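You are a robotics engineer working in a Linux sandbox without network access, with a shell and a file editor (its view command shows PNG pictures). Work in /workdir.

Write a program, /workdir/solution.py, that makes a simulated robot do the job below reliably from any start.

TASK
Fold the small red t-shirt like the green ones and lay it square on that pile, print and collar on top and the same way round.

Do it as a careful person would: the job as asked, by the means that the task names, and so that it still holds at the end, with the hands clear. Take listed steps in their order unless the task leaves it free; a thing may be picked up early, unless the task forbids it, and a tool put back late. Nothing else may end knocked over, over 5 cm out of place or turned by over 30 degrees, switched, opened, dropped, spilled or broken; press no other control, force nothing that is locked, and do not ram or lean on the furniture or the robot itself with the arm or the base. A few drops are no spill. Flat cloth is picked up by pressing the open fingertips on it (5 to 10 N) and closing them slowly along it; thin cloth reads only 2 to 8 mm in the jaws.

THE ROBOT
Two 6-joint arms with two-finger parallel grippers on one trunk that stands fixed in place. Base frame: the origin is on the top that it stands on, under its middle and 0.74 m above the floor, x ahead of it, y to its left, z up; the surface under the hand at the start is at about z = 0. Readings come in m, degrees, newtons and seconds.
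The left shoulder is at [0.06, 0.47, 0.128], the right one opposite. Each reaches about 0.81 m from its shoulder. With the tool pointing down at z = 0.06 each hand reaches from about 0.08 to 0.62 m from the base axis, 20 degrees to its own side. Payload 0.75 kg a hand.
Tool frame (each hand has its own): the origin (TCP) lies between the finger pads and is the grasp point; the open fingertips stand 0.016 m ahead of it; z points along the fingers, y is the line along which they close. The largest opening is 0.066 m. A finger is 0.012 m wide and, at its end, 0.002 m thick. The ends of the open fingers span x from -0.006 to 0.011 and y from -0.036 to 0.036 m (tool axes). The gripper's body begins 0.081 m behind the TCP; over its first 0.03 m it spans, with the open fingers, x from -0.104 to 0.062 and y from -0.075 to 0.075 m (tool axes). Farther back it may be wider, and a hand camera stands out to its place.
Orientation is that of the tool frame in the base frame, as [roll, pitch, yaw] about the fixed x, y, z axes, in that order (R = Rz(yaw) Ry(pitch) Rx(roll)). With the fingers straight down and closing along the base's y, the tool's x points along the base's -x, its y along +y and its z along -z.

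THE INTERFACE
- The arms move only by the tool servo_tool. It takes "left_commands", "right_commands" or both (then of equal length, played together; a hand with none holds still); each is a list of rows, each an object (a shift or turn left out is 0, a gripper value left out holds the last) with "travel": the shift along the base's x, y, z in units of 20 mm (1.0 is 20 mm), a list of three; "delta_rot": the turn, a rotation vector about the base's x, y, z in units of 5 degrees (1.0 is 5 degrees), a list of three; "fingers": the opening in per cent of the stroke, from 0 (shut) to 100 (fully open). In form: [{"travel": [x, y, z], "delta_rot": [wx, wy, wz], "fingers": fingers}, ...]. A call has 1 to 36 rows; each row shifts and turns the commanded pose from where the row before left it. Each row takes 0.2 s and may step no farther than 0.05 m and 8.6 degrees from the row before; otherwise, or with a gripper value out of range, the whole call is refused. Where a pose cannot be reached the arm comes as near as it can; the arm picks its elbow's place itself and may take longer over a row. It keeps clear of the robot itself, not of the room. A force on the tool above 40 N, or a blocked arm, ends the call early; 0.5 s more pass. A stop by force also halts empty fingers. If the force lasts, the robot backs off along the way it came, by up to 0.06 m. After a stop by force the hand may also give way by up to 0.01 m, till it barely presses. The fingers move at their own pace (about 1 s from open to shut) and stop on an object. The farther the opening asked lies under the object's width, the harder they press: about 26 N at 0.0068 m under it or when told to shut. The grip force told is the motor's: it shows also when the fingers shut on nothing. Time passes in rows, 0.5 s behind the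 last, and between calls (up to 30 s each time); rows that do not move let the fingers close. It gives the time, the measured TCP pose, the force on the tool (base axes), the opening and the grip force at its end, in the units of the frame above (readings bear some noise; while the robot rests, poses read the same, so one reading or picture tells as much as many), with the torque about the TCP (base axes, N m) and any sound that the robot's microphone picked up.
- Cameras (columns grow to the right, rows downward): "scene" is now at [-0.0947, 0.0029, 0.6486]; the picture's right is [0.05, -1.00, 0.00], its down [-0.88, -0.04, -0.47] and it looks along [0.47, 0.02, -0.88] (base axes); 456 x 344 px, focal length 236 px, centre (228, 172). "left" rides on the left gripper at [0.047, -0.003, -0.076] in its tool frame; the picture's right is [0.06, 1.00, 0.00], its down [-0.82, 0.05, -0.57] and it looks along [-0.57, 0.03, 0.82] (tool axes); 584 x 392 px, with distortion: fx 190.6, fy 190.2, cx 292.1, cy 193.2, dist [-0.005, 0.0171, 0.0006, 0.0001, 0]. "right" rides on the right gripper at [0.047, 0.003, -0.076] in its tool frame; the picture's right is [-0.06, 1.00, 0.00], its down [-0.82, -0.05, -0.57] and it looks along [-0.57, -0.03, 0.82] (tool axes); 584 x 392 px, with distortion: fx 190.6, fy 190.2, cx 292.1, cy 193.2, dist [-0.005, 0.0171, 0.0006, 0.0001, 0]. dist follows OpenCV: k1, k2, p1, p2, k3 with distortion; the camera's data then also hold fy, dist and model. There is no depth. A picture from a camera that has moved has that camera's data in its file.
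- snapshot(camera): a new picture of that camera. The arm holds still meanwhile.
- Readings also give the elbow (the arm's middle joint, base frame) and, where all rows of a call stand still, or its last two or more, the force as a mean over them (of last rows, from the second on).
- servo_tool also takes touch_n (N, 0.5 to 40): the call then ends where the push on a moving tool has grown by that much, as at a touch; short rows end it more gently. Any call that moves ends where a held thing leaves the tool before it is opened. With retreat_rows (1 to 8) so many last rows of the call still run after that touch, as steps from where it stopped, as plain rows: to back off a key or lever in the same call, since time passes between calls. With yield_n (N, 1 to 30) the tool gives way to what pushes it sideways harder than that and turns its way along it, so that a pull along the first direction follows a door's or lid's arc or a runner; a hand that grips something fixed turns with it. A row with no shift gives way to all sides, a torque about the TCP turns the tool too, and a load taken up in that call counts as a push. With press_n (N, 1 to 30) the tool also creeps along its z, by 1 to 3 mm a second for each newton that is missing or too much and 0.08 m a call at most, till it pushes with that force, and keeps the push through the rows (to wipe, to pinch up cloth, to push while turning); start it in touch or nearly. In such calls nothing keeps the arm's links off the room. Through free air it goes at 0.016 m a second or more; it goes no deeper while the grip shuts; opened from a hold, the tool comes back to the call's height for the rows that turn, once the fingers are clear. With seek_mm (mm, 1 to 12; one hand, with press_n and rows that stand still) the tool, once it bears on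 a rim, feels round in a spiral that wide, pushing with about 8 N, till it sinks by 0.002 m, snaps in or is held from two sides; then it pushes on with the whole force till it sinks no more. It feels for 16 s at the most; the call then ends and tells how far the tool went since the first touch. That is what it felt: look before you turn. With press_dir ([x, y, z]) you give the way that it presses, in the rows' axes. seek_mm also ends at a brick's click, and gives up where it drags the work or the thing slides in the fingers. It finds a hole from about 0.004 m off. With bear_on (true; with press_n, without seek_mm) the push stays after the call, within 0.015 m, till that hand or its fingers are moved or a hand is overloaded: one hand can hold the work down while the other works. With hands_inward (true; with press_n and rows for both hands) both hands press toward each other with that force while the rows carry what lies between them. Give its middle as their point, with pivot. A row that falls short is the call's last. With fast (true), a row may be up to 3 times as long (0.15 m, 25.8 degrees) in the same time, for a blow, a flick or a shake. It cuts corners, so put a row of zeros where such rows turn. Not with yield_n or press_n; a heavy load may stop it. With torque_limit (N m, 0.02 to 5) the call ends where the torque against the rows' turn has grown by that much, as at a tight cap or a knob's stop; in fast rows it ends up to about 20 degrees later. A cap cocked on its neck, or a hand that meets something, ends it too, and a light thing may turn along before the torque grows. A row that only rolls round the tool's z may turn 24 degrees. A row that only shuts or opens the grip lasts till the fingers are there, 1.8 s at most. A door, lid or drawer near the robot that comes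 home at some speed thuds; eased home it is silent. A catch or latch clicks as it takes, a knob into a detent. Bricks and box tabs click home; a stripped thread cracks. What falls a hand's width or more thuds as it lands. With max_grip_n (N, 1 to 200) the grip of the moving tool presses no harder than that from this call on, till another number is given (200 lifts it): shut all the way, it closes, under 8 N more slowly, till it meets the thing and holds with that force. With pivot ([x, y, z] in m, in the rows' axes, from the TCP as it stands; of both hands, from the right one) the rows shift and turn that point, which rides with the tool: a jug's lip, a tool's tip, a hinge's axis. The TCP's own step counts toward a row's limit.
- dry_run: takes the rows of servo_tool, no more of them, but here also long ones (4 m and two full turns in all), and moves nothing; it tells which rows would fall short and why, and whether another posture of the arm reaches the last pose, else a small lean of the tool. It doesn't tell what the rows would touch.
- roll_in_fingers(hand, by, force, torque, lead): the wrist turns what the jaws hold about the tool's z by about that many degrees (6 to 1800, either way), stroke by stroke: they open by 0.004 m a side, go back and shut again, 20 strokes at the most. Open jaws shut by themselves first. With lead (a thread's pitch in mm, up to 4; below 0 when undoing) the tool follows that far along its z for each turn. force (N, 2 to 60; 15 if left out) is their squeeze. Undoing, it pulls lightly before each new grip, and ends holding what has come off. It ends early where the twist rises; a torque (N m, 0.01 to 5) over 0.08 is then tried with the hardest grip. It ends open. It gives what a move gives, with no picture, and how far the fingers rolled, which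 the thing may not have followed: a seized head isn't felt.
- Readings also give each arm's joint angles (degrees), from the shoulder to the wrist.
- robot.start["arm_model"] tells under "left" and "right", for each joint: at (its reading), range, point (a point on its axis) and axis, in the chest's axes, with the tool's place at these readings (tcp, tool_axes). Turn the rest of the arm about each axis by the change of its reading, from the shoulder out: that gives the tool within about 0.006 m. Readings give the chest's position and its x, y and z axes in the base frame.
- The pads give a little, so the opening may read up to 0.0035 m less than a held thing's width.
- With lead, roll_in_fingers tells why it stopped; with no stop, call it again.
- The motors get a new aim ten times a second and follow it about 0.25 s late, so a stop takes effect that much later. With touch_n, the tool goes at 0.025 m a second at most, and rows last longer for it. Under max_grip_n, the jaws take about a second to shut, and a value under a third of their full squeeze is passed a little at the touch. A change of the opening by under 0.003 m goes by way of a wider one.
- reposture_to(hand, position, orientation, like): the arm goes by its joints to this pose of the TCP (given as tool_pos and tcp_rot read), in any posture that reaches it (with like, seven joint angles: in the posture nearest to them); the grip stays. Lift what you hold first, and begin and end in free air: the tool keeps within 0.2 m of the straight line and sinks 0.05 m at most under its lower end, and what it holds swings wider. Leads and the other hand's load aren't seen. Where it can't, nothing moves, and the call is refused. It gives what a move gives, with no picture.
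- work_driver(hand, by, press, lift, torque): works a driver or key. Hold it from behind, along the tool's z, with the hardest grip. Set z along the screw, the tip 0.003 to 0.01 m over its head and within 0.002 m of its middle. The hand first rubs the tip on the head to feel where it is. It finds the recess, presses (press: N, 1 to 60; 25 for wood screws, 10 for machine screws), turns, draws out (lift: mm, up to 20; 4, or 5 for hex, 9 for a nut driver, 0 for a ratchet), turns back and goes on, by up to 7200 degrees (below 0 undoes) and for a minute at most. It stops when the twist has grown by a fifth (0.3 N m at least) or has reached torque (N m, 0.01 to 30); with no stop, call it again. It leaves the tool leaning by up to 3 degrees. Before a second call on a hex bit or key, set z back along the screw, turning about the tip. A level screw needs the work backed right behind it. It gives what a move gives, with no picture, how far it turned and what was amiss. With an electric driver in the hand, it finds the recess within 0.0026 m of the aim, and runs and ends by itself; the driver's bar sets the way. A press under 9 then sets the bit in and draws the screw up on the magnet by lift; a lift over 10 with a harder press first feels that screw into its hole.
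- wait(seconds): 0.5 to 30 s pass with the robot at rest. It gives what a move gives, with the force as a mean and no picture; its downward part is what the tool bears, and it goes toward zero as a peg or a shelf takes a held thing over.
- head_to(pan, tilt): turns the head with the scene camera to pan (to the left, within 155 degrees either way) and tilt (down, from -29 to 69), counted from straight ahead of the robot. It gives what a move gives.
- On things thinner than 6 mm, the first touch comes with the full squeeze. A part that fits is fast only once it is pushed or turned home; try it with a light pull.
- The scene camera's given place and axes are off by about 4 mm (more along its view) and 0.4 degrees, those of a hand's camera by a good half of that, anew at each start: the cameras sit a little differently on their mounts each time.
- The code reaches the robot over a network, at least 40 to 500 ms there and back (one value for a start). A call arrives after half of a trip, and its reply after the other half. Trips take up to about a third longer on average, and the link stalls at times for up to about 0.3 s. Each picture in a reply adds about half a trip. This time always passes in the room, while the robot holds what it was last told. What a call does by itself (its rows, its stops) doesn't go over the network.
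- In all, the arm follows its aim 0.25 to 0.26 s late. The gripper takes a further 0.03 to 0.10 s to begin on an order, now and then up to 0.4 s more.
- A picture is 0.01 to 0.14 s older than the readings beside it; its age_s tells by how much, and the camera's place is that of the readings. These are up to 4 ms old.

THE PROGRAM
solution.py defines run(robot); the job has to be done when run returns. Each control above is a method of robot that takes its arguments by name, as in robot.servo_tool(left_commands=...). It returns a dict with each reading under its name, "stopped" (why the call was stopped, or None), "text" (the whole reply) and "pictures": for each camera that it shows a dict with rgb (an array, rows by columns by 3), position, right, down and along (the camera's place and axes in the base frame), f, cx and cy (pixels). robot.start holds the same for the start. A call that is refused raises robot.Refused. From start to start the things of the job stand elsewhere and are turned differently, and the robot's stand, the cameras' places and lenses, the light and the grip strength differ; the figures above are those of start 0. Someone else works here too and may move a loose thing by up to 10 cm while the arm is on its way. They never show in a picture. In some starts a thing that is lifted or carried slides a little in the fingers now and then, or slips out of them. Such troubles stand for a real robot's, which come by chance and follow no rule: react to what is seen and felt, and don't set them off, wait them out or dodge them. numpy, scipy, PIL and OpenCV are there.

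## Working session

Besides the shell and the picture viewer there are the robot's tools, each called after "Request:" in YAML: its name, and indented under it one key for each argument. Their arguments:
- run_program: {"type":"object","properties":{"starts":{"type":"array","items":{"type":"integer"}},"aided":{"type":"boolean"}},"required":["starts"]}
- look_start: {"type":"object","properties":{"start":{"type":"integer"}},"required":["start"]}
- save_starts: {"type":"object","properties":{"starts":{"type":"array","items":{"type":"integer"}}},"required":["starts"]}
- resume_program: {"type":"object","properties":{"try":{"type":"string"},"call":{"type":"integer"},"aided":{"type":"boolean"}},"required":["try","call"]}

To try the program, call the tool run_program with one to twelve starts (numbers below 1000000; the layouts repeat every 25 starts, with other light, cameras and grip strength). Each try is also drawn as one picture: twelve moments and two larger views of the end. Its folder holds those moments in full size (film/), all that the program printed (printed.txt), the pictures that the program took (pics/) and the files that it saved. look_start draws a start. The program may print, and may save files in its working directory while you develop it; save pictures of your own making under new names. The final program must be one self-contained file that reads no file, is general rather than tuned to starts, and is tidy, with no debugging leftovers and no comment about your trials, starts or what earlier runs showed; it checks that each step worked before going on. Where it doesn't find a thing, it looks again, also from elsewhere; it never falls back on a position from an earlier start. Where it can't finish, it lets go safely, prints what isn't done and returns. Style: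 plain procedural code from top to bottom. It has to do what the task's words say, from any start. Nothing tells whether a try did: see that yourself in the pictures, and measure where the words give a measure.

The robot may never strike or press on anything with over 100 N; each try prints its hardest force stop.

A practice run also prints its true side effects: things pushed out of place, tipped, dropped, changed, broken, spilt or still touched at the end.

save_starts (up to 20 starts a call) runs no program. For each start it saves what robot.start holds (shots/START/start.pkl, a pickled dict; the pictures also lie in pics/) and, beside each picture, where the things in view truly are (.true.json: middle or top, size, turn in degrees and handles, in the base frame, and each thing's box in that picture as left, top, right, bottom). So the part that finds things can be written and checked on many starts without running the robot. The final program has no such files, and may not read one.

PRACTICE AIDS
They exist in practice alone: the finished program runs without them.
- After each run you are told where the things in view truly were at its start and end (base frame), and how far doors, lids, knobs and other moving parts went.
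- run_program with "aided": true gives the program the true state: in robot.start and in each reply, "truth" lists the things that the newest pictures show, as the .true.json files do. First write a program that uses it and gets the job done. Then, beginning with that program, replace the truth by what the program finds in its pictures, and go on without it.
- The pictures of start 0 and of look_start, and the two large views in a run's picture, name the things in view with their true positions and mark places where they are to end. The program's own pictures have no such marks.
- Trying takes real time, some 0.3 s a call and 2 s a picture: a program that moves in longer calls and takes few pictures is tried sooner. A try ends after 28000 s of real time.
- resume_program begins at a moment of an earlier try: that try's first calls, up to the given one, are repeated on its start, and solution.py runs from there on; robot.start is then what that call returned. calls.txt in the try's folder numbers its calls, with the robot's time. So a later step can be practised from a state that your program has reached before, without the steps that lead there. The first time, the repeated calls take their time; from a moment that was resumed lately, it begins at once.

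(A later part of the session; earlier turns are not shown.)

```bash
cd /workdir && cat dev/fold.py dev/var.py dev/dbg.py
```

```text
# ---------------------------------------------------------------- handling the cloth

def bearing(vector):
    return np.arctan2(vector[1], vector[0])


def angle_between(first, second):
    return np.arctan2(np.cross(first, second)[2], first @ second)


def outward_of(hand, point):
    return unit(at_height(point - shoulder(hand), 0))


def travel(robot, goals, width):
    """Take the hands through free air to poses over the cloth."""
    paths = {}
    for hand, (tip, turn) in goals.items():
        paths[hand] = route(hand, state[hand], (at_height(tip, max(tip[2], 0.13)), turn), width)
        paths[hand].append((tip, within_reach(hand, tip, turn), None))
    if not move(robot, paths):
        raise RuntimeError("the way to the shirt is blocked")


def press(robot, goals, force):
    """Set the fingertips on the cloth; the arms are soft, so a command below it presses."""
    move(robot, {hand: [(tip - 0.002 * UP, turn, None)] for hand, (tip, turn) in goals.items()}, step=0.012)
    for _ in range(4):
        missing = {hand: force - state["reading"][hand + "_contact_force"][2] for hand in goals}
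        if max(missing.values()) < 0.25 * force and min(missing.values()) > -4:
            break
        move(robot, {hand: [(state[hand][0] - missing[hand] / 1300 * UP, state[hand][1], None)] for hand in goals})


def slide(robot, spots, pivot, shift):
    """Slide and turn the shirt on the table, with fingertips pressed on it at the given spots."""
    count = 2 + int((np.linalg.norm(shift[:2]) + 0.22 * abs(shift[2])) / 0.025)
    paths = {}
    for hand, spot in spots.items():
        facing = bearing(outward_of(hand, pivot)) - shift[2] / 2
        paths[hand] = []
        for t in np.linspace(0, 1, count + 1):
            point = shifted(spot + 0.005 * min(1, 3 * t) * unit(spot - pivot), pivot, t * shift)
            turn = leaned(pointing_down(heading(facing + t * shift[2])), outward_of(hand, point), 15)
            paths[hand].append((point, within_reach(hand, point + 0.02 * outward_of(hand, point), turn)))
    travel(robot, {hand: (path[0][0] + 0.035 * UP, path[0][1]) for hand, path in paths.items()}, 0.008)
    press(robot, {hand: path[0] for hand, path in paths.items()}, 5)
    for hand, path in paths.items():
        paths[hand] = [(at_height(point, state[hand][0][2]), turn, None) for point, turn in path[1:]]
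    move(robot, paths)
    take_picture(robot, "scene")
    move(robot, {hand: [(at_height(state[hand][0], 0.04), state[hand][1], None)] for hand in spots}, step=0.025)


def turn_sideways(robot, shirt):
    """Slide the spread shirt to lie across the table where there is room, so that each arm has one end of it."""
    picture = state["scene"]
    free = from_above(picture, np.maximum(woodiness(picture["rgb"]), 100 * redness(picture["rgb"])), 0)
    room = {"distance": CELL * cv2.distanceTransform(cv2.morphologyEx(free, cv2.MORPH_CLOSE, np.ones((9, 9))), cv2.DIST_L2, 5)}
    best = None
    for side in (1, -1):
        for offset in np.arange(0.05, 0.125, 0.01):
            shift = at_height(np.array([0.35, side * offset, 0]) - shirt["middle"],
                              angle_between(shirt["along"], heading(side * np.pi / 2)))
            gap = min(distance_to(room, shifted(shirt["outline"], shirt["middle"], t * shift)).min() for t in (0.4, 0.7, 1))
            cost = -10 * min(gap, 0.03) + 0.3 * np.linalg.norm(shift[:2]) + 0.05 * abs(shift[2]) + abs(offset - 0.08)
            if best is None or cost < best[0]:
                best = (cost, side, shift, gap)
    _, side, shift, gap = best
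    log("sideways", side, shift.round(3), round(gap, 3))
    along, out = shirt["along"], side * shirt["across"]
    a, b = [((0.31, 0.2), (0.035, -0.135)), ((0.39, 0.06), (0.035, -0.06)), ((0.36, 0.13), (0.035, -0.135))][P["spots"]]
    spots = {HAND[side]: shirt["hem"] + a[0] * along + a[1] * out, HAND[-side]: shirt["hem"] + b[0] * along + b[1] * out}
    slide(robot, spots, shirt["middle"], shift)


def pinch(robot, patch, edges, out, bite, spread=10, bias=0):
    """Pinch up the shirt's edge at each hand's place. Gives the hands' errors, or None if it did not work."""
    goals, errors = {}, {}
    width = bite + 0.009
    for hand, edge in edges.items():
        tip = edge + (width / 2 - bite) * out
        facing = np.cross(UP, out) * np.sign(np.cross(UP, out) @ outward_of(hand, tip))
        turn = leaned(leaned(pointing_down(facing), facing, spread), -out, P["tilt"][0] + bias)
        goals[hand] = (tip, within_reach(hand, tip + 0.01 * outward_of(hand, tip), turn, facing))
    travel(robot, {hand: (tip + 0.065 * UP, turn) for hand, (tip, turn) in goals.items()}, width)
    for hand, (tip, turn) in goals.items():
        found = hand_error(robot, hand, patch)
        if found is None:
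            return None
        errors[hand] = at_height(found[0], 0)
        goals[hand] = (tip - errors[hand], found[1].inv() * turn)
    press(robot, goals, P["force"])
    for hand in edges: take_picture(robot, hand)
    rock = P["tilt"][0] - P["tilt"][1]
    closed = move(robot, {hand: [(state[hand][0], leaned(state[hand][1], out, rock * min(1, 1.6 * t)), (1 - t) * width)
                                 for t in np.linspace(0, 1, 9)[1:]] for hand in edges}, rest=2)
    for hand in edges: take_picture(robot, hand)
    for hand in edges:
        errors[hand][2] = 0.001 - measured(hand)[0][2]
    log("PINCH", [opening(hand) * 1000 for hand in edges])
    if not closed or min(opening(hand) for hand in edges) < 0.0013:
        set_fingers(robot, edges, [width / 2, width])
        return None
    return errors


def let_go(robot, hands, width=0.03):
    """Open about the lower finger, then draw the fingers out along themselves."""
    paths = {}
    for hand in hands:
        tip, turn = state[hand]
        raised = tip + abs(turn.apply([0, 1, 0])[2]) * width / 2 * UP
        paths[hand] = [(tip + t * (raised - tip), turn, t * width) for t in (0.4, 0.8, 1, 1)]
        for back in (0.015, 0.035, 0.06):
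            point = raised - back * turn.apply(UP)
            paths[hand].append((point, within_reach(hand, point, turn), None))
    move(robot, paths)


def fold_over(robot, patch, edges, crease, out, bite, height, spread=10, bias=0):
    """Pinch an edge, carry it in an arc over the crease, set it down and let go."""
    errors = pinch(robot, patch, edges, out, bite, spread, bias)
    if errors is None:
        return False
    shift = track(robot, patch, crease, out, at_height(0.008 * out, 0))
    log("nominal", [round((edge - crease) @ out - bite, 3) for edge in edges.values()])
    crease, out = shifted(crease, crease, shift), Rotation.from_rotvec(shift[2] * UP).apply(out)
    paths = {}
    for hand in edges:
        tip, turn = measured(hand)[0] + errors[hand], state[hand][1]
        radius = (tip - crease) @ out
        log("radius", round(radius, 3))
        foot = at_height(tip - radius * out, 0) - errors[hand]
        paths[hand] = []
        for t in np.linspace(0, 1, 15)[1:]:
            point = foot + radius * np.cos(t * np.pi) * out + np.hypot(height * min(1, 2 * t), P["arc"] * radius * np.sin(t * np.pi)) * UP
            paths[hand].append((point, within_reach(hand, point, leaned(turn, out, t * P["lay"])), None))
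    held = move(robot, paths)
    log("HELD", held, [opening(hand) * 1000 for hand in edges])
    take_picture(robot, "scene")
    for hand in edges: take_picture(robot, hand)
    let_go(robot, edges)
    return True


def follow(robot, shirt, crease, out, guess=np.zeros(3)):
    """The shirt's axes, brought up to date from the part of it that is still spread."""
    shift = track(robot, shirt, crease, out, guess)
    spin = Rotation.from_rotvec(shift[2] * UP)
    return dict(shirt, hem=shifted(shirt["hem"], crease, shift), along=spin.apply(shirt["along"]), across=spin.apply(shirt["across"]))


def fold_side(robot, patch, shirt, side, width, bias):
    """Fold one side in, with one hand at the cuff and the other at the hem's corner."""
    along, out = shirt["along"], side * shirt["across"]
    collar_side = 1 if along[1] > 0 else -1
    edges = {HAND[collar_side]: edge_along(patch, shirt["hem"] + (shirt["cuff"] - 0.02) * along, out),
             HAND[-collar_side]: edge_along(patch, shirt["hem"] + 0.022 * along, out)}
    return fold_over(robot, patch, edges, shirt["hem"] + 0.2 * along + width / 2 * out, out, P["bite"], 0.016, bias=bias)


def fold_hem(robot, patch, strip, bias):
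    along, across = strip["along"], strip["across"]
    edges = {hand: edge_along(patch, strip["middle"] + 0.3 * strip["width"] * side * across, -along) for hand, side in SIDE.items()}
    return fold_over(robot, patch, edges, strip["middle"] - 0.003 * along, -along, P["bite"] + 0.006, 0.026, 32, bias)


def transfer(robot, pack, pile):
    """Pinch the folded shirt's edge, turn it over like a page and draw it onto the pile."""
    mode = P["edge"]
    out = {"collar": pack["along"], "fold": -pack["along"], "left": pack["across"], "right": -pack["across"]}[mode]
    ahead = {"collar": pile["along"], "fold": -pile["along"], "left": -pile["across"], "right": pile["across"]}[mode]
    size = pack["length"] if mode in ("collar", "fold") else pack["width"]
    bite = 0.05 if mode == "collar" else 0.04
    edge = edge_along(pack, pack["middle"], out)
    errors = pinch(robot, pack, {"left": edge}, out, bite, 0, 2)
    if errors is None:
        return False
    hang = (edge - pack["middle"]) @ out + size / 2 - bite
    tip, turn = measured("left")[0], state["left"][1]
    facing = unit(at_height(turn.apply([-1, 0, 0]), 0))
    upright = pointing_down(facing)
    path = []
    for t in np.linspace(0, 1, 11)[1:]:
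        point = tip - hang * (1 - np.cos(t * np.pi / 2)) * 0.9 * out + (hang + 0.02) * np.sin(t * np.pi / 2) * UP
        path.append((point, within_reach("left", point, upright), None))
    move(robot, {"left": path})
    take_picture(robot, "scene"); take_picture(robot, "left"); watch(robot)
    spin = angle_between(-out, ahead)
    final = Rotation.from_rotvec(spin * UP) * upright
    entry = pile["middle"] - size / 2 * ahead
    start = entry - 0.035 * ahead + (hang + pile["top"] + 0.025) * UP
    high = (at_height(state["left"][0], start[2]), upright)
    move(robot, {"left": route("left", state["left"], high, None, 2) + route("left", high, (start, final), None, 12)})
    take_picture(robot, "scene"); take_picture(robot, "left"); watch(robot)
    path = []
    for t in np.linspace(0, 1, 13):
        bulge = 0.015 * np.sin(t * np.pi)
        point = entry + (t * (hang + 0.035) - 0.035 + bulge) * ahead + (pile["top"] + 0.022 + (1 - t) * (hang - 0.03) + bulge) * UP
        path.append((point, leaned(final, -ahead, (10 if mode == "fold" else 30) * t), None))
    move(robot, {"left": path[:7]})
    take_picture(robot, "scene"); watch(robot)
    move(robot, {"left": path[7:]})
    take_picture(robot, "scene"); take_picture(robot, "left"); watch(robot)
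    let_go(robot, ["left"], 0.04)
    return True


def run(robot):
    state["reading"] = robot.start
    state["shoulder"] = {hand: np.add(robot.start["chest position"], robot.start["arm_model"][hand]["point"][1])
                         for hand in SIDE}
    for hand in SIDE:
        state[hand] = measured(hand)
    variant(robot)
    turn_sideways(robot, spread_shirt(find_shirt(robot, 0.002)))
    patch = find_shirt(robot, 0.002)
    shirt = flat = spread_shirt(patch)
    brief("flat", flat)
    side = 1 if flat["across"][0] > 0 else -1
    first_out = side * flat["across"]
    for side in (side, -side):
        for bias in (0, 3, -3):
            done = fold_side(robot, patch, shirt, side, 0.188, bias)
            patch = find_shirt(robot, 0.003)
            if not done or side * flat["across"] @ first_out > 0:
                shirt = follow(robot, flat, flat["middle"] + 0.06 * first_out, first_out)
            if done: break
        else: return
    strip = rectangle(patch, shirt["along"])
    brief("strip", strip)
    collar_side = 1 if strip["along"][1] > 0 else -1
    spots = {HAND[end * collar_side]: strip["middle"] + end * (strip["length"] / 2 - 0.035) * strip["along"] for end in (1, -1)}
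    slide(robot, spots, strip["middle"], at_height(np.array([0.35, 0.04, 0]) - strip["middle"], -bearing(strip["along"])))
    for bias in (0, 3, -3):
        patch = find_shirt(robot, 0.005)
        strip = rectangle(patch, heading(0))
        brief("strip", strip)
        if fold_hem(robot, patch, strip, bias): break
    else: return
    for attempt in range(2):
        pile = search(robot, "the green pile", lambda picture: green_pile(picture, 0.042))
        pack = search(robot, "the red shirt", lambda picture: footprint(picture, redness(picture["rgb"]), 0.004, 0.016))
        pack.update(rectangle(pack, strip["along"]))
        brief("pack", pack); brief("pile", pile)
        if transfer(robot, pack, pile): break
    pack = search(robot, "the red shirt", lambda picture: footprint(picture, redness(picture["rgb"]), 0.046, 0.058))
    pack.update(rectangle(pack, pile["along"]))
    brief("end", pack)
    inspect(robot, pack)


P={}
def variant(robot):
    k=int(os.getcwd().split('start')[-1])%25
    P.update(bite=0.026,lay=40,force=7,arc=[0.85,0.7][k//6%2],tilt=[(7,-1),(5,1),(4,4)][k%3],spots=k//4%3,edge=['collar','fold','left','right'][k%4])
    log('variant',k,P)
def brief(n,d):
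    log(n.upper(),d['middle'][:2].round(3),'ang %.1f'%np.degrees(bearing(d['along'])),{k:round(float(v),3) for k,v in d.items() if np.ndim(v)==0})
def watch(robot):
    take_picture(robot,'right') if False else None
def inspect(robot,pack):
    c=pack['middle']
    goal=(at_height(c,0.16)+0.08*pack['along'],leaned(pointing_down(pack['along']),-pack['along'],5))
    move(robot,{'left':route('left',state['left'],goal,0.066)}); take_picture(robot,'left')
    park(robot)


# ---- development only
import os, time, pickle
_log=open('log.txt','w'); _t0=time.time(); _n=[0]; _rec=[]
def log(*a):
    print(*a,file=_log,flush=True)
class _Spy:
    def __init__(s,r): s._r=r; s.start=r.start; s.Refused=r.Refused
    def __getattr__(s,n):
        f=getattr(s._r,n)
        def g(**k):
            r=f(**k); _n[0]+=1
            ex=[l for l in r['text'].split('\n') if not l.startswith(('left','right','chest','head','clock','taken'))]
            m='#%d %s t=%s real=%d'%(_n[0],n,r.get('clock'),time.time()-_t0)
            if n=='snapshot':
                m+=' '+k['camera']; _rec.append((_n[0],k['camera'],r['pictures'][k['camera']],{a:b for a,b in state['reading'].items() if a!='pictures'},r.get('truth')))
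            for h in SIDE:
                if h+'_commands' in k:
                    R=Rotation.from_euler('xyz',r[h+'_tcp_rot'],degrees=True); tip=np.array(r[h+'_tool_pos'])+TIP*R.apply(UP)
                    m+=' | %s n=%d tip %s lag %s F %s w %.1f'%(h[0],len(k[h+'_commands']),np.round(tip*1000).astype(int),np.round((tip-state[h][0])*1000).astype(int),r[h+'_contact_force'],r[h+'_width']*1000)
            log(m,*ex)
            return r
        return g
_run=run
def run(robot):
    log(os.getcwd())
    try: _run(_Spy(robot))
    except Exception:
        import traceback; log(traceback.format_exc()); print(traceback.format_exc()[-300:])
    finally: pickle.dump(_rec,open('rec.pkl','wb'))
```

Request:
run_program:
  starts: [0,1,2,3,4,5,6,7,8,9,10,11]
  aided: true

```text
start 0: the program ran to its end; ended at 21 s after 11 calls; force stops 0; side effects: none; picture: runs/006_start0/film.png
truly, at the start (base frame, m): small red t-shirt middle [0.392, -0.041, 0.002], its own corners (two of the hem, then the upper outer ends) [[0.232, -0.277, 0.002], [0.117, 0.035, 0.002], [0.412, 0.236, 0.003], [0.587, -0.238, 0.003]], the middle of its top edge [0.582, 0.029, 0.002], 100% lying open; folded green t-shirt middle [0.414, 0.424, 0.031], turned -108.0 degrees; folded green t-shirt middle [0.423, 0.425, 0.01], turned -110.0 degrees; blue work shorts middle [0.325, -0.528, 0.027], its own corners (two of the hem, then the upper outer ends) [[0.363, -0.485, 0.002], [0.236, -0.49, 0.001], [0.296, -0.487, 0.013], [0.325, -0.439, 0.001]], the middle of its top edge [0.184, -0.504, 0.034], 24% lying open
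truly, at the end (base frame, m): small red t-shirt middle [0.35, 0.071, 0.002], its own corners (two of the hem, then the upper outer ends) [[0.506, -0.157, 0.002], [0.174, -0.149, 0.002], [0.107, 0.206, 0.003], [0.608, 0.153, 0.002]], the middle of its top edge [0.367, 0.268, 0.002], 100% lying open; folded green t-shirt middle [0.414, 0.424, 0.031], turned -108.0 degrees; folded green t-shirt middle [0.423, 0.425, 0.01], turned -110.0 degrees; blue work shorts middle [0.325, -0.528, 0.027], its own corners (two of the hem, then the upper outer ends) [[0.363, -0.485, 0.002], [0.236, -0.49, 0.001], [0.296, -0.487, 0.013], [0.325, -0.439, 0.001]], the middle of its top edge [0.184, -0.504, 0.034], 24% lying open; brown sample box right back ear middle [0.351, 0.679, 0.002], turned to 0.0 degrees (shut 90.0, open 0.0); brown sample box right lid wing middle [0.448, 0.69, 0.002], turned to 0.0 degrees (shut 90.0, open 0.0); brown sample box right side middle [0.253, 0.679, 0.002], turned to 0.0 degrees (shut 90.0, open 0.0)
truly, parts that move: brown sample box right back ear turns from 90 (shut) to 0 (open) degrees: 0 at the start, 0 to 0 on the way, 0 at the end; brown sample box right lid wing turns from 90 (shut) to 0 (open) degrees: 0 at the start, 0 to 0 on the way, 0 at the end; brown sample box right side turns from 90 (shut) to 0 (open) degrees: 0 at the start, 0 to 0 on the way, 0 at the end
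thin_reach(hand, tip + 0.01 * outward_of(hand, tip), turn, facing))
                        ~~~~~~~~~~~~^^^^^^^^^^^^^^^^^^^^^^^^^^^^^^^^^^^^^^^^^^^^^^^^^^^^^^^^
  File "solution.py", line 59, in within_reach
    raise RuntimeError("the shirt is out of reach")
RuntimeError: the shirt is out of reach

start 1: the program ran to its end; ended at 236 s after 124 calls; force stops 2, the hardest at 40 N; side effects: none; picture: runs/006_start1/film.png
truly, at the start (base frame, m): small red t-shirt middle [0.382, -0.046, 0.002], its own corners (two of the hem, then the upper outer ends) [[0.13, -0.18, 0.002], [0.175, 0.15, 0.002], [0.529, 0.189, 0.003], [0.462, -0.311, 0.003]], the middle of its top edge [0.583, -0.073, 0.002], 100% lying open; folded green t-shirt middle [0.314, 0.426, 0.031], turned -99.0 degrees; folded green t-shirt middle [0.324, 0.423, 0.01], turned -102.0 degrees; blue work shorts middle [0.325, -0.528, 0.027], its own corners (two of the hem, then the upper outer ends) [[0.363, -0.485, 0.002], [0.236, -0.49, 0.001], [0.296, -0.487, 0.013], [0.325, -0.439, 0.001]], the middle of its top edge [0.184, -0.504, 0.034], 24% lying open
truly, at the end (base frame, m): small red t-shirt middle [0.318, 0.436, 0.057], its own corners (two of the hem, then the upper outer ends) [[0.425, 0.45, 0.044], [0.418, 0.346, 0.046], [0.321, 0.49, 0.06], [0.336, 0.388, 0.057]], the middle of its top edge [0.423, 0.406, 0.047], 25% lying open; folded green t-shirt middle [0.314, 0.426, 0.031], turned -99.0 degrees; folded green t-shirt middle [0.324, 0.423, 0.01], turned -102.0 degrees; blue work shorts middle [0.325, -0.528, 0.027], its own corners (two of the hem, then the upper outer ends) [[0.363, -0.485, 0.002], [0.236, -0.49, 0.001], [0.296, -0.487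, 0.013], [0.325, -0.439, 0.001]], the middle of its top edge [0.184, -0.504, 0.034], 24% lying open; brown sample box right back ear middle [0.351, 0.679, 0.002], turned to 0.0 degrees (shut 90.0, open 0.0); brown sample box right lid wing middle [0.448, 0.69, 0.002], turned to 0.0 degrees (shut 90.0, open 0.0); brown sample box right side middle [0.253, 0.679, 0.002], turned to 0.0 degrees (shut 90.0, open 0.0)
truly, parts that move: brown sample box right back ear turns from 90 (shut) to 0 (open) degrees: 0 at the start, 0 to 0 on the way, 0 at the end; brown sample box right lid wing turns from 90 (shut) to 0 (open) degrees: 0 at the start, 0 to 0 on the way, 0 at the end; brown sample box right side turns from 90 (shut) to 0 (open) degrees: 0 at the start, 0 to 0 on the way, 0 at the end; brown sample box right front ear turns from 90 (shut) to 0 (open) degrees: -0 at the start, -0 to -0 on the way, -0 at the end; brown sample box back wall turns from 90 (shut) to 0 (open) degrees: -0 at the start, -0 to -0 on the way, -0 at the end; brown sample box lid turns from 90 (shut) to 0 (open) degrees: 0 at the start, 0 to 0 on the way, 0 at the end; brown sample box front wall turns from 90 (shut) to 0 (open) degrees: -0 at the start, -0 to -0 on the way, -0 at the end; brown sample box lid flap turns from 90 (shut) to 0 (open) degrees: 0 at the start, 0 to 0 on the way, 0 at the end

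start 2: the program ran to its end; ended at 20 s after 10 calls; force stops 0; side effects: none; picture: runs/006_start2/film.png
truly, at the start (base frame, m): small red t-shirt middle [0.38, -0.025, 0.002], its own corners (two of the hem, then the upper outer ends) [[0.152, -0.197, 0.002], [0.145, 0.136, 0.002], [0.489, 0.23, 0.003], [0.5, -0.275, 0.003]], the middle of its top edge [0.583, -0.02, 0.002], 100% lying open; folded green t-shirt middle [0.303, 0.406, 0.031], turned -87.0 degrees; folded green t-shirt middle [0.314, 0.412, 0.01], turned -89.0 degrees; blue work shorts middle [0.325, -0.528, 0.027], its own corners (two of the hem, then the upper outer ends) [[0.363, -0.485, 0.002], [0.236, -0.49, 0.001], [0.295, -0.488, 0.013], [0.325, -0.439, 0.001]], the middle of its top edge [0.184, -0.504, 0.034], 24% lying open
truly, at the end (base frame, m): small red t-shirt middle [0.352, -0.082, 0.002], its own corners (two of the hem, then the upper outer ends) [[0.174, 0.139, 0.002], [0.506, 0.15, 0.003], [0.61, -0.17, 0.002], [0.108, -0.216, 0.002]], the middle of its top edge [0.367, -0.28, 0.002], 100% lying open; folded green t-shirt middle [0.303, 0.406, 0.031], turned -87.0 degrees; blue work shorts middle [0.325, -0.528, 0.027], its own corners (two of the hem, then the upper outer ends) [[0.363, -0.485, 0.002], [0.236, -0.49, 0.001], [0.295, -0.488, 0.013], [0.325, -0.439, 0.001]], the middle of its top edge [0.184, -0.504, 0.034], 24% lying open; folded green t-shirt middle [0.314, 0.412, 0.01], turned -89.0 degrees; brown sample box right back ear middle [0.352, 0.679, 0.002], turned to 0.0 degrees (shut 90.0, open 0.0); brown sample box right lid wing middle [0.449, 0.689, 0.002], turned to 0.0 degrees (shut 90.0, open 0.0); brown sample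 box right side middle [0.253, 0.679, 0.002], turned to 0.0 degrees (shut 90.0, open 0.0)
truly, parts that move: brown sample box right back ear turns from 90 (shut) to 0 (open) degrees: 0 at the start, 0 to 0 on the way, 0 at the end; brown sample box right lid wing turns from 90 (shut) to 0 (open) degrees: 0 at the start, 0 to 0 on the way, 0 at the end; brown sample box right side turns from 90 (shut) to 0 (open) degrees: 0 at the start, 0 to 0 on the way, 0 at the end
thin_reach(hand, tip + 0.01 * outward_of(hand, tip), turn, facing))
                        ~~~~~~~~~~~~^^^^^^^^^^^^^^^^^^^^^^^^^^^^^^^^^^^^^^^^^^^^^^^^^^^^^^^^
  File "solution.py", line 59, in within_reach
    raise RuntimeError("the shirt is out of reach")
RuntimeError: the shirt is out of reach

start 3: the program ran to its end; ended at 27 s after 12 calls; force stops 0; side effects: none; picture: runs/006_start3/film.png
truly, at the start (base frame, m): small red t-shirt middle [0.416, 0.153, 0.002], its own corners (two of the hem, then the upper outer ends) [[0.175, 0.001, 0.002], [0.195, 0.333, 0.002], [0.546, 0.397, 0.003], [0.515, -0.106, 0.003]], the middle of its top edge [0.619, 0.14, 0.002], 100% lying open; folded green t-shirt middle [0.29, 0.603, 0.031], turned -78.0 degrees; folded green t-shirt middle [0.3, 0.616, 0.01], turned -80.0 degrees; blue work shorts middle [0.325, -0.328, 0.027], its own corners (two of the hem, then the upper outer ends) [[0.363, -0.285, 0.002], [0.236, -0.29, 0.001], [0.295, -0.288, 0.013], [0.325, -0.239, 0.001]], the middle of its top edge [0.184, -0.304, 0.034], 24% lying open
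truly, at the end (base frame, m): small red t-shirt middle [0.356, 0.124, 0.002], its own corners (two of the hem, then the upper outer ends) [[0.502, -0.117, 0.002], [0.172, -0.093, 0.002], [0.115, 0.261, 0.003], [0.617, 0.212, 0.002]], the middle of its top edge [0.374, 0.324, 0.002], 100% lying open; blue work shorts middle [0.325, -0.328, 0.027], its own corners (two of the hem, then the upper outer ends) [[0.363, -0.285, 0.002], [0.236, -0.29, 0.001], [0.295, -0.288, 0.013], [0.325, -0.239, 0.001]], the middle of its top edge [0.184, -0.304, 0.034], 24% lying open; folded green t-shirt middle [0.29, 0.603, 0.031], turned -78.0 degrees; folded green t-shirt middle [0.3, 0.616, 0.01], turned -80.0 degrees
thin_reach(hand, tip + 0.01 * outward_of(hand, tip), turn, facing))
                        ~~~~~~~~~~~~^^^^^^^^^^^^^^^^^^^^^^^^^^^^^^^^^^^^^^^^^^^^^^^^^^^^^^^^
  File "solution.py", line 59, in within_reach
    raise RuntimeError("the shirt is out of reach")
RuntimeError: the shirt is out of reach

start 4: the program ran to its end; ended at 24 s after 12 calls; force stops 0; side effects: none; picture: runs/006_start4/film.png
truly, at the start (base frame, m): small red t-shirt middle [0.422, 0.155, 0.002], its own corners (two of the hem, then the upper outer ends) [[0.214, -0.041, 0.002], [0.171, 0.29, 0.002], [0.503, 0.42, 0.003], [0.568, -0.08, 0.003]], the middle of its top edge [0.623, 0.181, 0.002], 100% lying open; blue work shorts middle [0.325, -0.328, 0.027], its own corners (two of the hem, then the upper outer ends) [[0.363, -0.285, 0.002], [0.236, -0.29, 0.001], [0.295, -0.288, 0.013], [0.325, -0.239, 0.001]], the middle of its top edge [0.184, -0.304, 0.034], 24% lying open; folded green t-shirt middle [0.261, 0.639, 0.031], turned -102.0 degrees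; folded green t-shirt middle [0.27, 0.637, 0.01], turned -104.0 degrees
truly, at the end (base frame, m): small red t-shirt middle [0.349, 0.111, 0.002], its own corners (two of the hem, then the upper outer ends) [[0.494, -0.134, 0.002], [0.167, -0.093, 0.002], [0.114, 0.249, 0.002], [0.603, 0.188, 0.002]], the middle of its top edge [0.367, 0.311, 0.002], 100% lying open; blue work shorts middle [0.325, -0.328, 0.027], its own corners (two of the hem, then the upper outer ends) [[0.363, -0.285, 0.002], [0.236, -0.29, 0.001], [0.295, -0.288, 0.013], [0.325, -0.239, 0.001]], the middle of its top edge [0.184, -0.304, 0.034], 24% lying open; folded green t-shirt middle [0.261, 0.639, 0.031], turned -102.0 degrees; folded green t-shirt middle [0.27, 0.637, 0.01], turned -104.0 degrees
thin_reach(hand, tip + 0.01 * outward_of(hand, tip), turn, facing))
                        ~~~~~~~~~~~~^^^^^^^^^^^^^^^^^^^^^^^^^^^^^^^^^^^^^^^^^^^^^^^^^^^^^^^^
  File "solution.py", line 59, in within_reach
    raise RuntimeError("the shirt is out of reach")
RuntimeError: the shirt is out of reach

start 5: the program ran to its end; ended at 162 s after 109 calls; force stops 0; side effects: none; picture: runs/006_start5/film.png
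truly, at the start (base frame, m): small red t-shirt middle [0.412, 0.048, 0.002], its own corners (two of the hem, then the upper outer ends) [[0.149, -0.062, 0.002], [0.224, 0.262, 0.002], [0.58, 0.268, 0.003], [0.467, -0.224, 0.003]], the middle of its top edge [0.61, 0.002, 0.002], 100% lying open; folded green t-shirt middle [0.295, 0.535, 0.031], turned -79.0 degrees; folded green t-shirt middle [0.306, 0.547, 0.01], turned -82.0 degrees; blue work shorts middle [0.325, -0.428, 0.027], its own corners (two of the hem, then the upper outer ends) [[0.363, -0.385, 0.002], [0.236, -0.39, 0.001], [0.296, -0.387, 0.013], [0.325, -0.339, 0.001]], the middle of its top edge [0.184, -0.404, 0.034], 24% lying open
truly, at the end (base frame, m): small red t-shirt middle [0.298, 0.525, 0.059], its own corners (two of the hem, then the upper outer ends) [[0.366, 0.595, 0.056], [0.411, 0.48, 0.036], [0.307, 0.567, 0.066], [0.314, 0.48, 0.063]], the middle of its top edge [0.394, 0.55, 0.043], 27% lying open; blue work shorts middle [0.325, -0.428, 0.027], its own corners (two of the hem, then the upper outer ends) [[0.363, -0.385, 0.002], [0.236, -0.39, 0.001], [0.296, -0.387, 0.013], [0.325, -0.339, 0.001]], the middle of its top edge [0.184, -0.404, 0.034], 24% lying open; folded green t-shirt middle [0.295, 0.535, 0.031], turned -79.0 degrees; folded green t-shirt middle [0.306, 0.547, 0.01], turned -82.0 degrees
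truly, parts that move: brown sample box right lid wing turns from 90 (shut) to 0 (open) degrees: 0 at the start, 0 to 0 on the way, 0 at the end; brown sample box right back ear turns from 90 (shut) to 0 (open) degrees: 0 at the start, 0 to 0 on the way, 0 at the end; brown sample box right side turns from 90 (shut) to 0 (open) degrees: 0 at the start, 0 to 0 on the way, 0 at the end; brown sample box lid turns from 90 (shut) to 0 (open) degrees: 0 at the start, 0 to 0 on the way, 0 at the end; brown sample box back wall turns from 90 (shut) to 0 (open) degrees: -0 at the start, -0 to -0 on the way, -0 at the end; brown sample box right front ear turns from 90 (shut) to 0 (open) degrees: -0 at the start, -0 to -0 on the way, -0 at the end; brown sample box front wall turns from 90 (shut) to 0 (open) degrees: -0 at the start, -0 to -0 on the way, -0 at the end; brown sample box wall top turns from 90 (shut) to 0 (open) degrees: -0 at the start, -0 to -0 on the way, -0 at the end

start 6: the program ran to its end; ended at 23 s after 11 calls; force stops 0; side effects: none; picture: runs/006_start6/film.png
truly, at the start (base frame, m): small red t-shirt middle [0.414, -0.04, 0.002], its own corners (two of the hem, then the upper outer ends) [[0.219, -0.248, 0.002], [0.155, 0.079, 0.002], [0.478, 0.23, 0.003], [0.575, -0.265, 0.003]], the middle of its top edge [0.613, -0.001, 0.002], 100% lying open; folded green t-shirt middle [0.316, 0.422, 0.031], turned -94.0 degrees; folded green t-shirt middle [0.326, 0.421, 0.01], turned -97.0 degrees
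truly, at the end (base frame, m): small red t-shirt middle [0.362, 0.084, 0.003], its own corners (two of the hem, then the upper outer ends) [[0.508, -0.159, 0.002], [0.182, -0.128, 0.002], [0.143, 0.23, 0.001], [0.61, 0.175, 0.002]], the middle of its top edge [0.365, 0.281, 0.002], 99% lying open; folded green t-shirt middle [0.316, 0.422, 0.031], turned -94.0 degrees; blue work shorts middle [0.325, -0.528, 0.027], its own corners (two of the hem, then the upper outer ends) [[0.363, -0.485, 0.002], [0.236, -0.49, 0.001], [0.296, -0.487, 0.013], [0.325, -0.439, 0.001]], the middle of its top edge [0.184, -0.504, 0.034], 24% lying open; folded green t-shirt middle [0.326, 0.421, 0.01], turned -97.0 degrees; brown sample box right back ear middle [0.351, 0.679, 0.002], turned to 0.0 degrees (shut 90.0, open 0.0); brown sample box right lid wing middle [0.448, 0.69, 0.002], turned to 0.0 degrees (shut 90.0, open 0.0); brown sample box right side middle [0.253, 0.679, 0.002], turned to 0.0 degrees (shut 90.0, open 0.0)
truly, parts that move: brown sample box right back ear turns from 90 (shut) to 0 (open) degrees: 0 at the start, 0 to 0 on the way, 0 at the end; brown sample box right lid wing turns from 90 (shut) to 0 (open) degrees: 0 at the start, 0 to 0 on the way, 0 at the end; brown sample box right side turns from 90 (shut) to 0 (open) degrees: 0 at the start, 0 to 0 on the way, 0 at the end; brown sample box right front ear turns from 90 (shut) to 0 (open) degrees: -0 at the start, -0 to -0 on the way, -0 at the end
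thin_reach(hand, tip + 0.01 * outward_of(hand, tip), turn, facing))
                        ~~~~~~~~~~~~^^^^^^^^^^^^^^^^^^^^^^^^^^^^^^^^^^^^^^^^^^^^^^^^^^^^^^^^
  File "solution.py", line 59, in within_reach
    raise RuntimeError("the shirt is out of reach")
RuntimeError: the shirt is out of reach

start 7: the program ran to its end; ended at 146 s after 82 calls; force stops 0; side effects: none; picture: runs/006_start7/film.png
truly, at the start (base frame, m): small red t-shirt middle [0.439, 0.158, 0.002], its own corners (two of the hem, then the upper outer ends) [[0.227, -0.033, 0.002], [0.191, 0.298, 0.002], [0.526, 0.421, 0.003], [0.58, -0.081, 0.003]], the middle of its top edge [0.641, 0.18, 0.002], 100% lying open; blue work shorts middle [0.325, -0.328, 0.027], its own corners (two of the hem, then the upper outer ends) [[0.363, -0.285, 0.002], [0.236, -0.29, 0.001], [0.296, -0.287, 0.013], [0.325, -0.239, 0.001]], the middle of its top edge [0.184, -0.304, 0.034], 24% lying open; folded green t-shirt middle [0.294, 0.633, 0.031], turned -87.0 degrees
truly, at the end (base frame, m): small red t-shirt middle [0.315, 0.094, 0.004], its own corners (two of the hem, then the upper outer ends) [[0.353, -0.135, 0.013], [0.169, -0.116, 0.002], [0.11, 0.232, 0.001], [0.299, 0.193, 0.018]], the middle of its top edge [0.369, 0.292, 0.002], 78% lying open; blue work shorts middle [0.325, -0.328, 0.027], its own corners (two of the hem, then the upper outer ends) [[0.363, -0.285, 0.002], [0.236, -0.29, 0.001], [0.296, -0.287, 0.013], [0.325, -0.239, 0.001]], the middle of its top edge [0.184, -0.304, 0.034], 24% lying open; folded green t-shirt middle [0.294, 0.633, 0.031], turned -87.0 degrees; folded green t-shirt middle [0.306, 0.639, 0.01], turned -89.0 degrees

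start 8: the program ran to its end; ended at 228 s after 123 calls; force stops 0; side effects: none; picture: runs/006_start8/film.png
truly, at the start (base frame, m): small red t-shirt middle [0.417, 0.003, 0.002], its own corners (two of the hem, then the upper outer ends) [[0.239, -0.221, 0.002], [0.149, 0.1, 0.002], [0.459, 0.277, 0.003], [0.596, -0.209, 0.003]], the middle of its top edge [0.612, 0.058, 0.002], 100% lying open; folded green t-shirt middle [0.298, 0.4, 0.031], turned -120.0 degrees; folded green t-shirt middle [0.307, 0.403, 0.01], turned -122.0 degrees; blue work shorts middle [0.325, -0.528, 0.027], its own corners (two of the hem, then the upper outer ends) [[0.363, -0.485, 0.002], [0.236, -0.49, 0.001], [0.295, -0.488, 0.013], [0.325, -0.439, 0.001]], the middle of its top edge [0.184, -0.504, 0.034], 24% lying open
truly, at the end (base frame, m): small red t-shirt middle [0.247, 0.33, 0.04], its own corners (two of the hem, then the upper outer ends) [[0.247, 0.453, 0.045], [0.29, 0.446, 0.043], [0.216, 0.266, 0.012], [0.291, 0.25, 0.021]], the middle of its top edge [0.324, 0.205, 0.002], 29% lying open; folded green t-shirt middle [0.298, 0.4, 0.031], turned -120.0 degrees; folded green t-shirt middle [0.307, 0.403, 0.01], turned -122.0 degrees; blue work shorts middle [0.325, -0.528, 0.027], its own corners (two of the hem, then the upper outer ends) [[0.363, -0.485, 0.002], [0.236, -0.49, 0.001], [0.295, -0.488, 0.013], [0.325, -0.439, 0.001]], the middle of its top edge [0.184, -0.504, 0.034], 24% lying open; brown sample box right back ear middle [0.352, 0.679, 0.002], turned to 0.0 degrees (shut 90.0, open 0.0); brown sample box right lid wing middle [0.449, 0.689, 0.002], turned to 0.0 degrees (shut 90.0, open 0.0); brown sample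 box right side middle [0.253, 0.679, 0.002], turned to 0.0 degrees (shut 90.0, open 0.0)
truly, parts that move: brown sample box right back ear turns from 90 (shut) to 0 (open) degrees: 0 at the start, 0 to 0 on the way, 0 at the end; brown sample box right lid wing turns from 90 (shut) to 0 (open) degrees: 0 at the start, 0 to 0 on the way, 0 at the end; brown sample box right side turns from 90 (shut) to 0 (open) degrees: 0 at the start, 0 to 0 on the way, 0 at the end; brown sample box right front ear turns from 90 (shut) to 0 (open) degrees: -0 at the start, -0 to -0 on the way, -0 at the end; brown sample box front wall turns from 90 (shut) to 0 (open) degrees: -0 at the start, -0 to -0 on the way, -0 at the end; brown sample box wall top turns from 90 (shut) to 0 (open) degrees: -0 at the start, -0 to -0 on the way, -0 at the end; brown sample box inner wall turns from 90 (shut) to 0 (open) degrees: -0 at the start, -0 to -0 on the way, -0 at the end; brown sample box back wall turns from 90 (shut) to 0 (open) degrees: -0 at the start, -0 to -0 on the way, -0 at the end

start 9: the program ran to its end; ended at 199 s after 108 calls; force stops 0; side effects: none; picture: runs/006_start9/film.png
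truly, at the start (base frame, m): small red t-shirt middle [0.341, -0.077, 0.002], its own corners (two of the hem, then the upper outer ends) [[0.103, -0.235, 0.002], [0.116, 0.098, 0.002], [0.464, 0.17, 0.002], [0.446, -0.334, 0.003]], the middle of its top edge [0.544, -0.085, 0.002], 100% lying open; folded green t-shirt middle [0.304, 0.317, 0.031], turned -92.0 degrees; folded green t-shirt middle [0.314, 0.319, 0.01], turned -94.0 degrees
truly, at the end (base frame, m): small red t-shirt middle [0.301, 0.317, 0.059], its own corners (two of the hem, then the upper outer ends) [[0.419, 0.375, 0.053], [0.401, 0.206, 0.035], [0.309, 0.352, 0.054], [0.305, 0.263, 0.047]], the middle of its top edge [0.401, 0.303, 0.043], 25% lying open; folded green t-shirt middle [0.304, 0.317, 0.031], turned -92.0 degrees; folded green t-shirt middle [0.314, 0.319, 0.01], turned -94.0 degrees; blue work shorts middle [0.325, -0.578, 0.027], its own corners (two of the hem, then the upper outer ends) [[0.363, -0.535, 0.002], [0.236, -0.54, 0.001], [0.295, -0.538, 0.013], [0.325, -0.489, 0.001]], the middle of its top edge [0.184, -0.554, 0.034], 24% lying open; brown sample box right back ear middle [0.352, 0.629, 0.002], turned to 0.0 degrees (shut 90.0, open 0.0); brown sample box right lid wing middle [0.449, 0.639, 0.002], turned to 0.0 degrees (shut 90.0, open 0.0); brown sample box right side middle [0.253, 0.629, 0.002], turned to 0.0 degrees (shut 90.0, open 0.0)
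truly, parts that move: brown sample box right lid wing turns from 90 (shut) to 0 (open) degrees: 0 at the start, 0 to 0 on the way, 0 at the end; brown sample box right back ear turns from 90 (shut) to 0 (open) degrees: 0 at the start, 0 to 0 on the way, 0 at the end; brown sample box right side turns from 90 (shut) to 0 (open) degrees: 0 at the start, 0 to 0 on the way, 0 at the end; brown sample box right front ear turns from 90 (shut) to 0 (open) degrees: -0 at the start, -0 to -0 on the way, -0 at the end; brown sample box front wall turns from 90 (shut) to 0 (open) degrees: -0 at the start, -0 to -0 on the way, -0 at the end

start 10: the program ran to its end; ended at 27 s after 12 calls; force stops 0; side effects: none; picture: runs/006_start10/film.png
truly, at the start (base frame, m): small red t-shirt middle [0.341, -0.033, 0.002], its own corners (two of the hem, then the upper outer ends) [[0.148, -0.243, 0.002], [0.08, 0.083, 0.002], [0.402, 0.238, 0.003], [0.505, -0.256, 0.003]], the middle of its top edge [0.539, 0.009, 0.002], 100% lying open; folded green t-shirt middle [0.371, 0.443, 0.031], turned -82.0 degrees; folded green t-shirt middle [0.383, 0.453, 0.01], turned -85.0 degrees; blue work shorts middle [0.325, -0.528, 0.027], its own corners (two of the hem, then the upper outer ends) [[0.363, -0.485, 0.002], [0.236, -0.49, 0.001], [0.295, -0.488, 0.013], [0.325, -0.439, 0.001]], the middle of its top edge [0.184, -0.504, 0.034], 24% lying open
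truly, at the end (base frame, m): small red t-shirt middle [0.352, -0.091, 0.002], its own corners (two of the hem, then the upper outer ends) [[0.169, 0.127, 0.002], [0.498, 0.151, 0.002], [0.611, -0.184, 0.002], [0.109, -0.226, 0.003]], the middle of its top edge [0.367, -0.292, 0.002], 100% lying open; folded green t-shirt middle [0.371, 0.443, 0.031], turned -82.0 degrees; folded green t-shirt middle [0.383, 0.453, 0.01], turned -85.0 degrees; blue work shorts middle [0.325, -0.528, 0.027], its own corners (two of the hem, then the upper outer ends) [[0.363, -0.485, 0.002], [0.236, -0.49, 0.001], [0.295, -0.488, 0.013], [0.325, -0.439, 0.001]], the middle of its top edge [0.184, -0.504, 0.034], 24% lying open; brown sample box right back ear middle [0.352, 0.679, 0.002], turned to 0.0 degrees (shut 90.0, open 0.0); brown sample box right lid wing middle [0.449, 0.689, 0.002], turned to 0.0 degrees (shut 90.0, open 0.0); brown sample box right side middle [0.253, 0.679, 0.002], turned to 0.0 degrees (shut 90.0, open 0.0)
truly, parts that move: brown sample box right back ear turns from 90 (shut) to 0 (open) degrees: 0 at the start, 0 to 0 on the way, 0 at the end; brown sample box right lid wing turns from 90 (shut) to 0 (open) degrees: 0 at the start, 0 to 0 on the way, 0 at the end; brown sample box right side turns from 90 (shut) to 0 (open) degrees: 0 at the start, 0 to 0 on the way, 0 at the end
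thin_reach(hand, tip + 0.01 * outward_of(hand, tip), turn, facing))
                        ~~~~~~~~~~~~^^^^^^^^^^^^^^^^^^^^^^^^^^^^^^^^^^^^^^^^^^^^^^^^^^^^^^^^
  File "solution.py", line 59, in within_reach
    raise RuntimeError("the shirt is out of reach")
RuntimeError: the shirt is out of reach

start 11: the program ran to its end; ended at 41 s after 25 calls; force stops 0; side effects: none; picture: runs/006_start11/film.png
truly, at the start (base frame, m): small red t-shirt middle [0.437, -0.019, 0.002], its own corners (two of the hem, then the upper outer ends) [[0.181, -0.145, 0.002], [0.236, 0.183, 0.002], [0.592, 0.211, 0.003], [0.509, -0.287, 0.003]], the middle of its top edge [0.637, -0.052, 0.002], 100% lying open; folded green t-shirt middle [0.376, 0.416, 0.031], turned -118.0 degrees; folded green t-shirt middle [0.385, 0.42, 0.01], turned -121.0 degrees; blue work shorts middle [0.325, -0.528, 0.027], its own corners (two of the hem, then the upper outer ends) [[0.363, -0.485, 0.002], [0.236, -0.49, 0.001], [0.295, -0.488, 0.013], [0.325, -0.439, 0.001]], the middle of its top edge [0.184, -0.504, 0.034], 24% lying open
truly, at the end (base frame, m): small red t-shirt middle [0.352, -0.079, 0.002], its own corners (two of the hem, then the upper outer ends) [[0.185, 0.15, 0.002], [0.501, 0.15, 0.009], [0.601, -0.183, 0.001], [0.103, -0.197, 0.002]], the middle of its top edge [0.355, -0.28, 0.002], 100% lying open; folded green t-shirt middle [0.376, 0.416, 0.031], turned -118.0 degrees; folded green t-shirt middle [0.385, 0.42, 0.01], turned -121.0 degrees; blue work shorts middle [0.325, -0.528, 0.027], its own corners (two of the hem, then the upper outer ends) [[0.363, -0.485, 0.002], [0.236, -0.49, 0.001], [0.295, -0.488, 0.013], [0.325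, -0.439, 0.001]], the middle of its top edge [0.184, -0.504, 0.034], 24% lying open; brown sample box right back ear middle [0.352, 0.679, 0.002], turned to 0.0 degrees (shut 90.0, open 0.0); brown sample box right lid wing middle [0.449, 0.689, 0.002], turned to 0.0 degrees (shut 90.0, open 0.0); brown sample box right side middle [0.253, 0.679, 0.002], turned to 0.0 degrees (shut 90.0, open 0.0)
truly, parts that move: brown sample box right back ear turns from 90 (shut) to 0 (open) degrees: 0 at the start, 0 to 0 on the way, 0 at the end; brown sample box right lid wing turns from 90 (shut) to 0 (open) degrees: 0 at the start, 0 to 0 on the way, 0 at the end; brown sample box right side turns from 90 (shut) to 0 (open) degrees: 0 at the start, 0 to 0 on the way, 0 at the end
thin_reach(hand, tip + 0.01 * outward_of(hand, tip), turn, facing))
                        ~~~~~~~~~~~~^^^^^^^^^^^^^^^^^^^^^^^^^^^^^^^^^^^^^^^^^^^^^^^^^^^^^^^^
  File "solution.py", line 59, in within_reach
    raise RuntimeError("the shirt is out of reach")
RuntimeError: the shirt is out of reach
```

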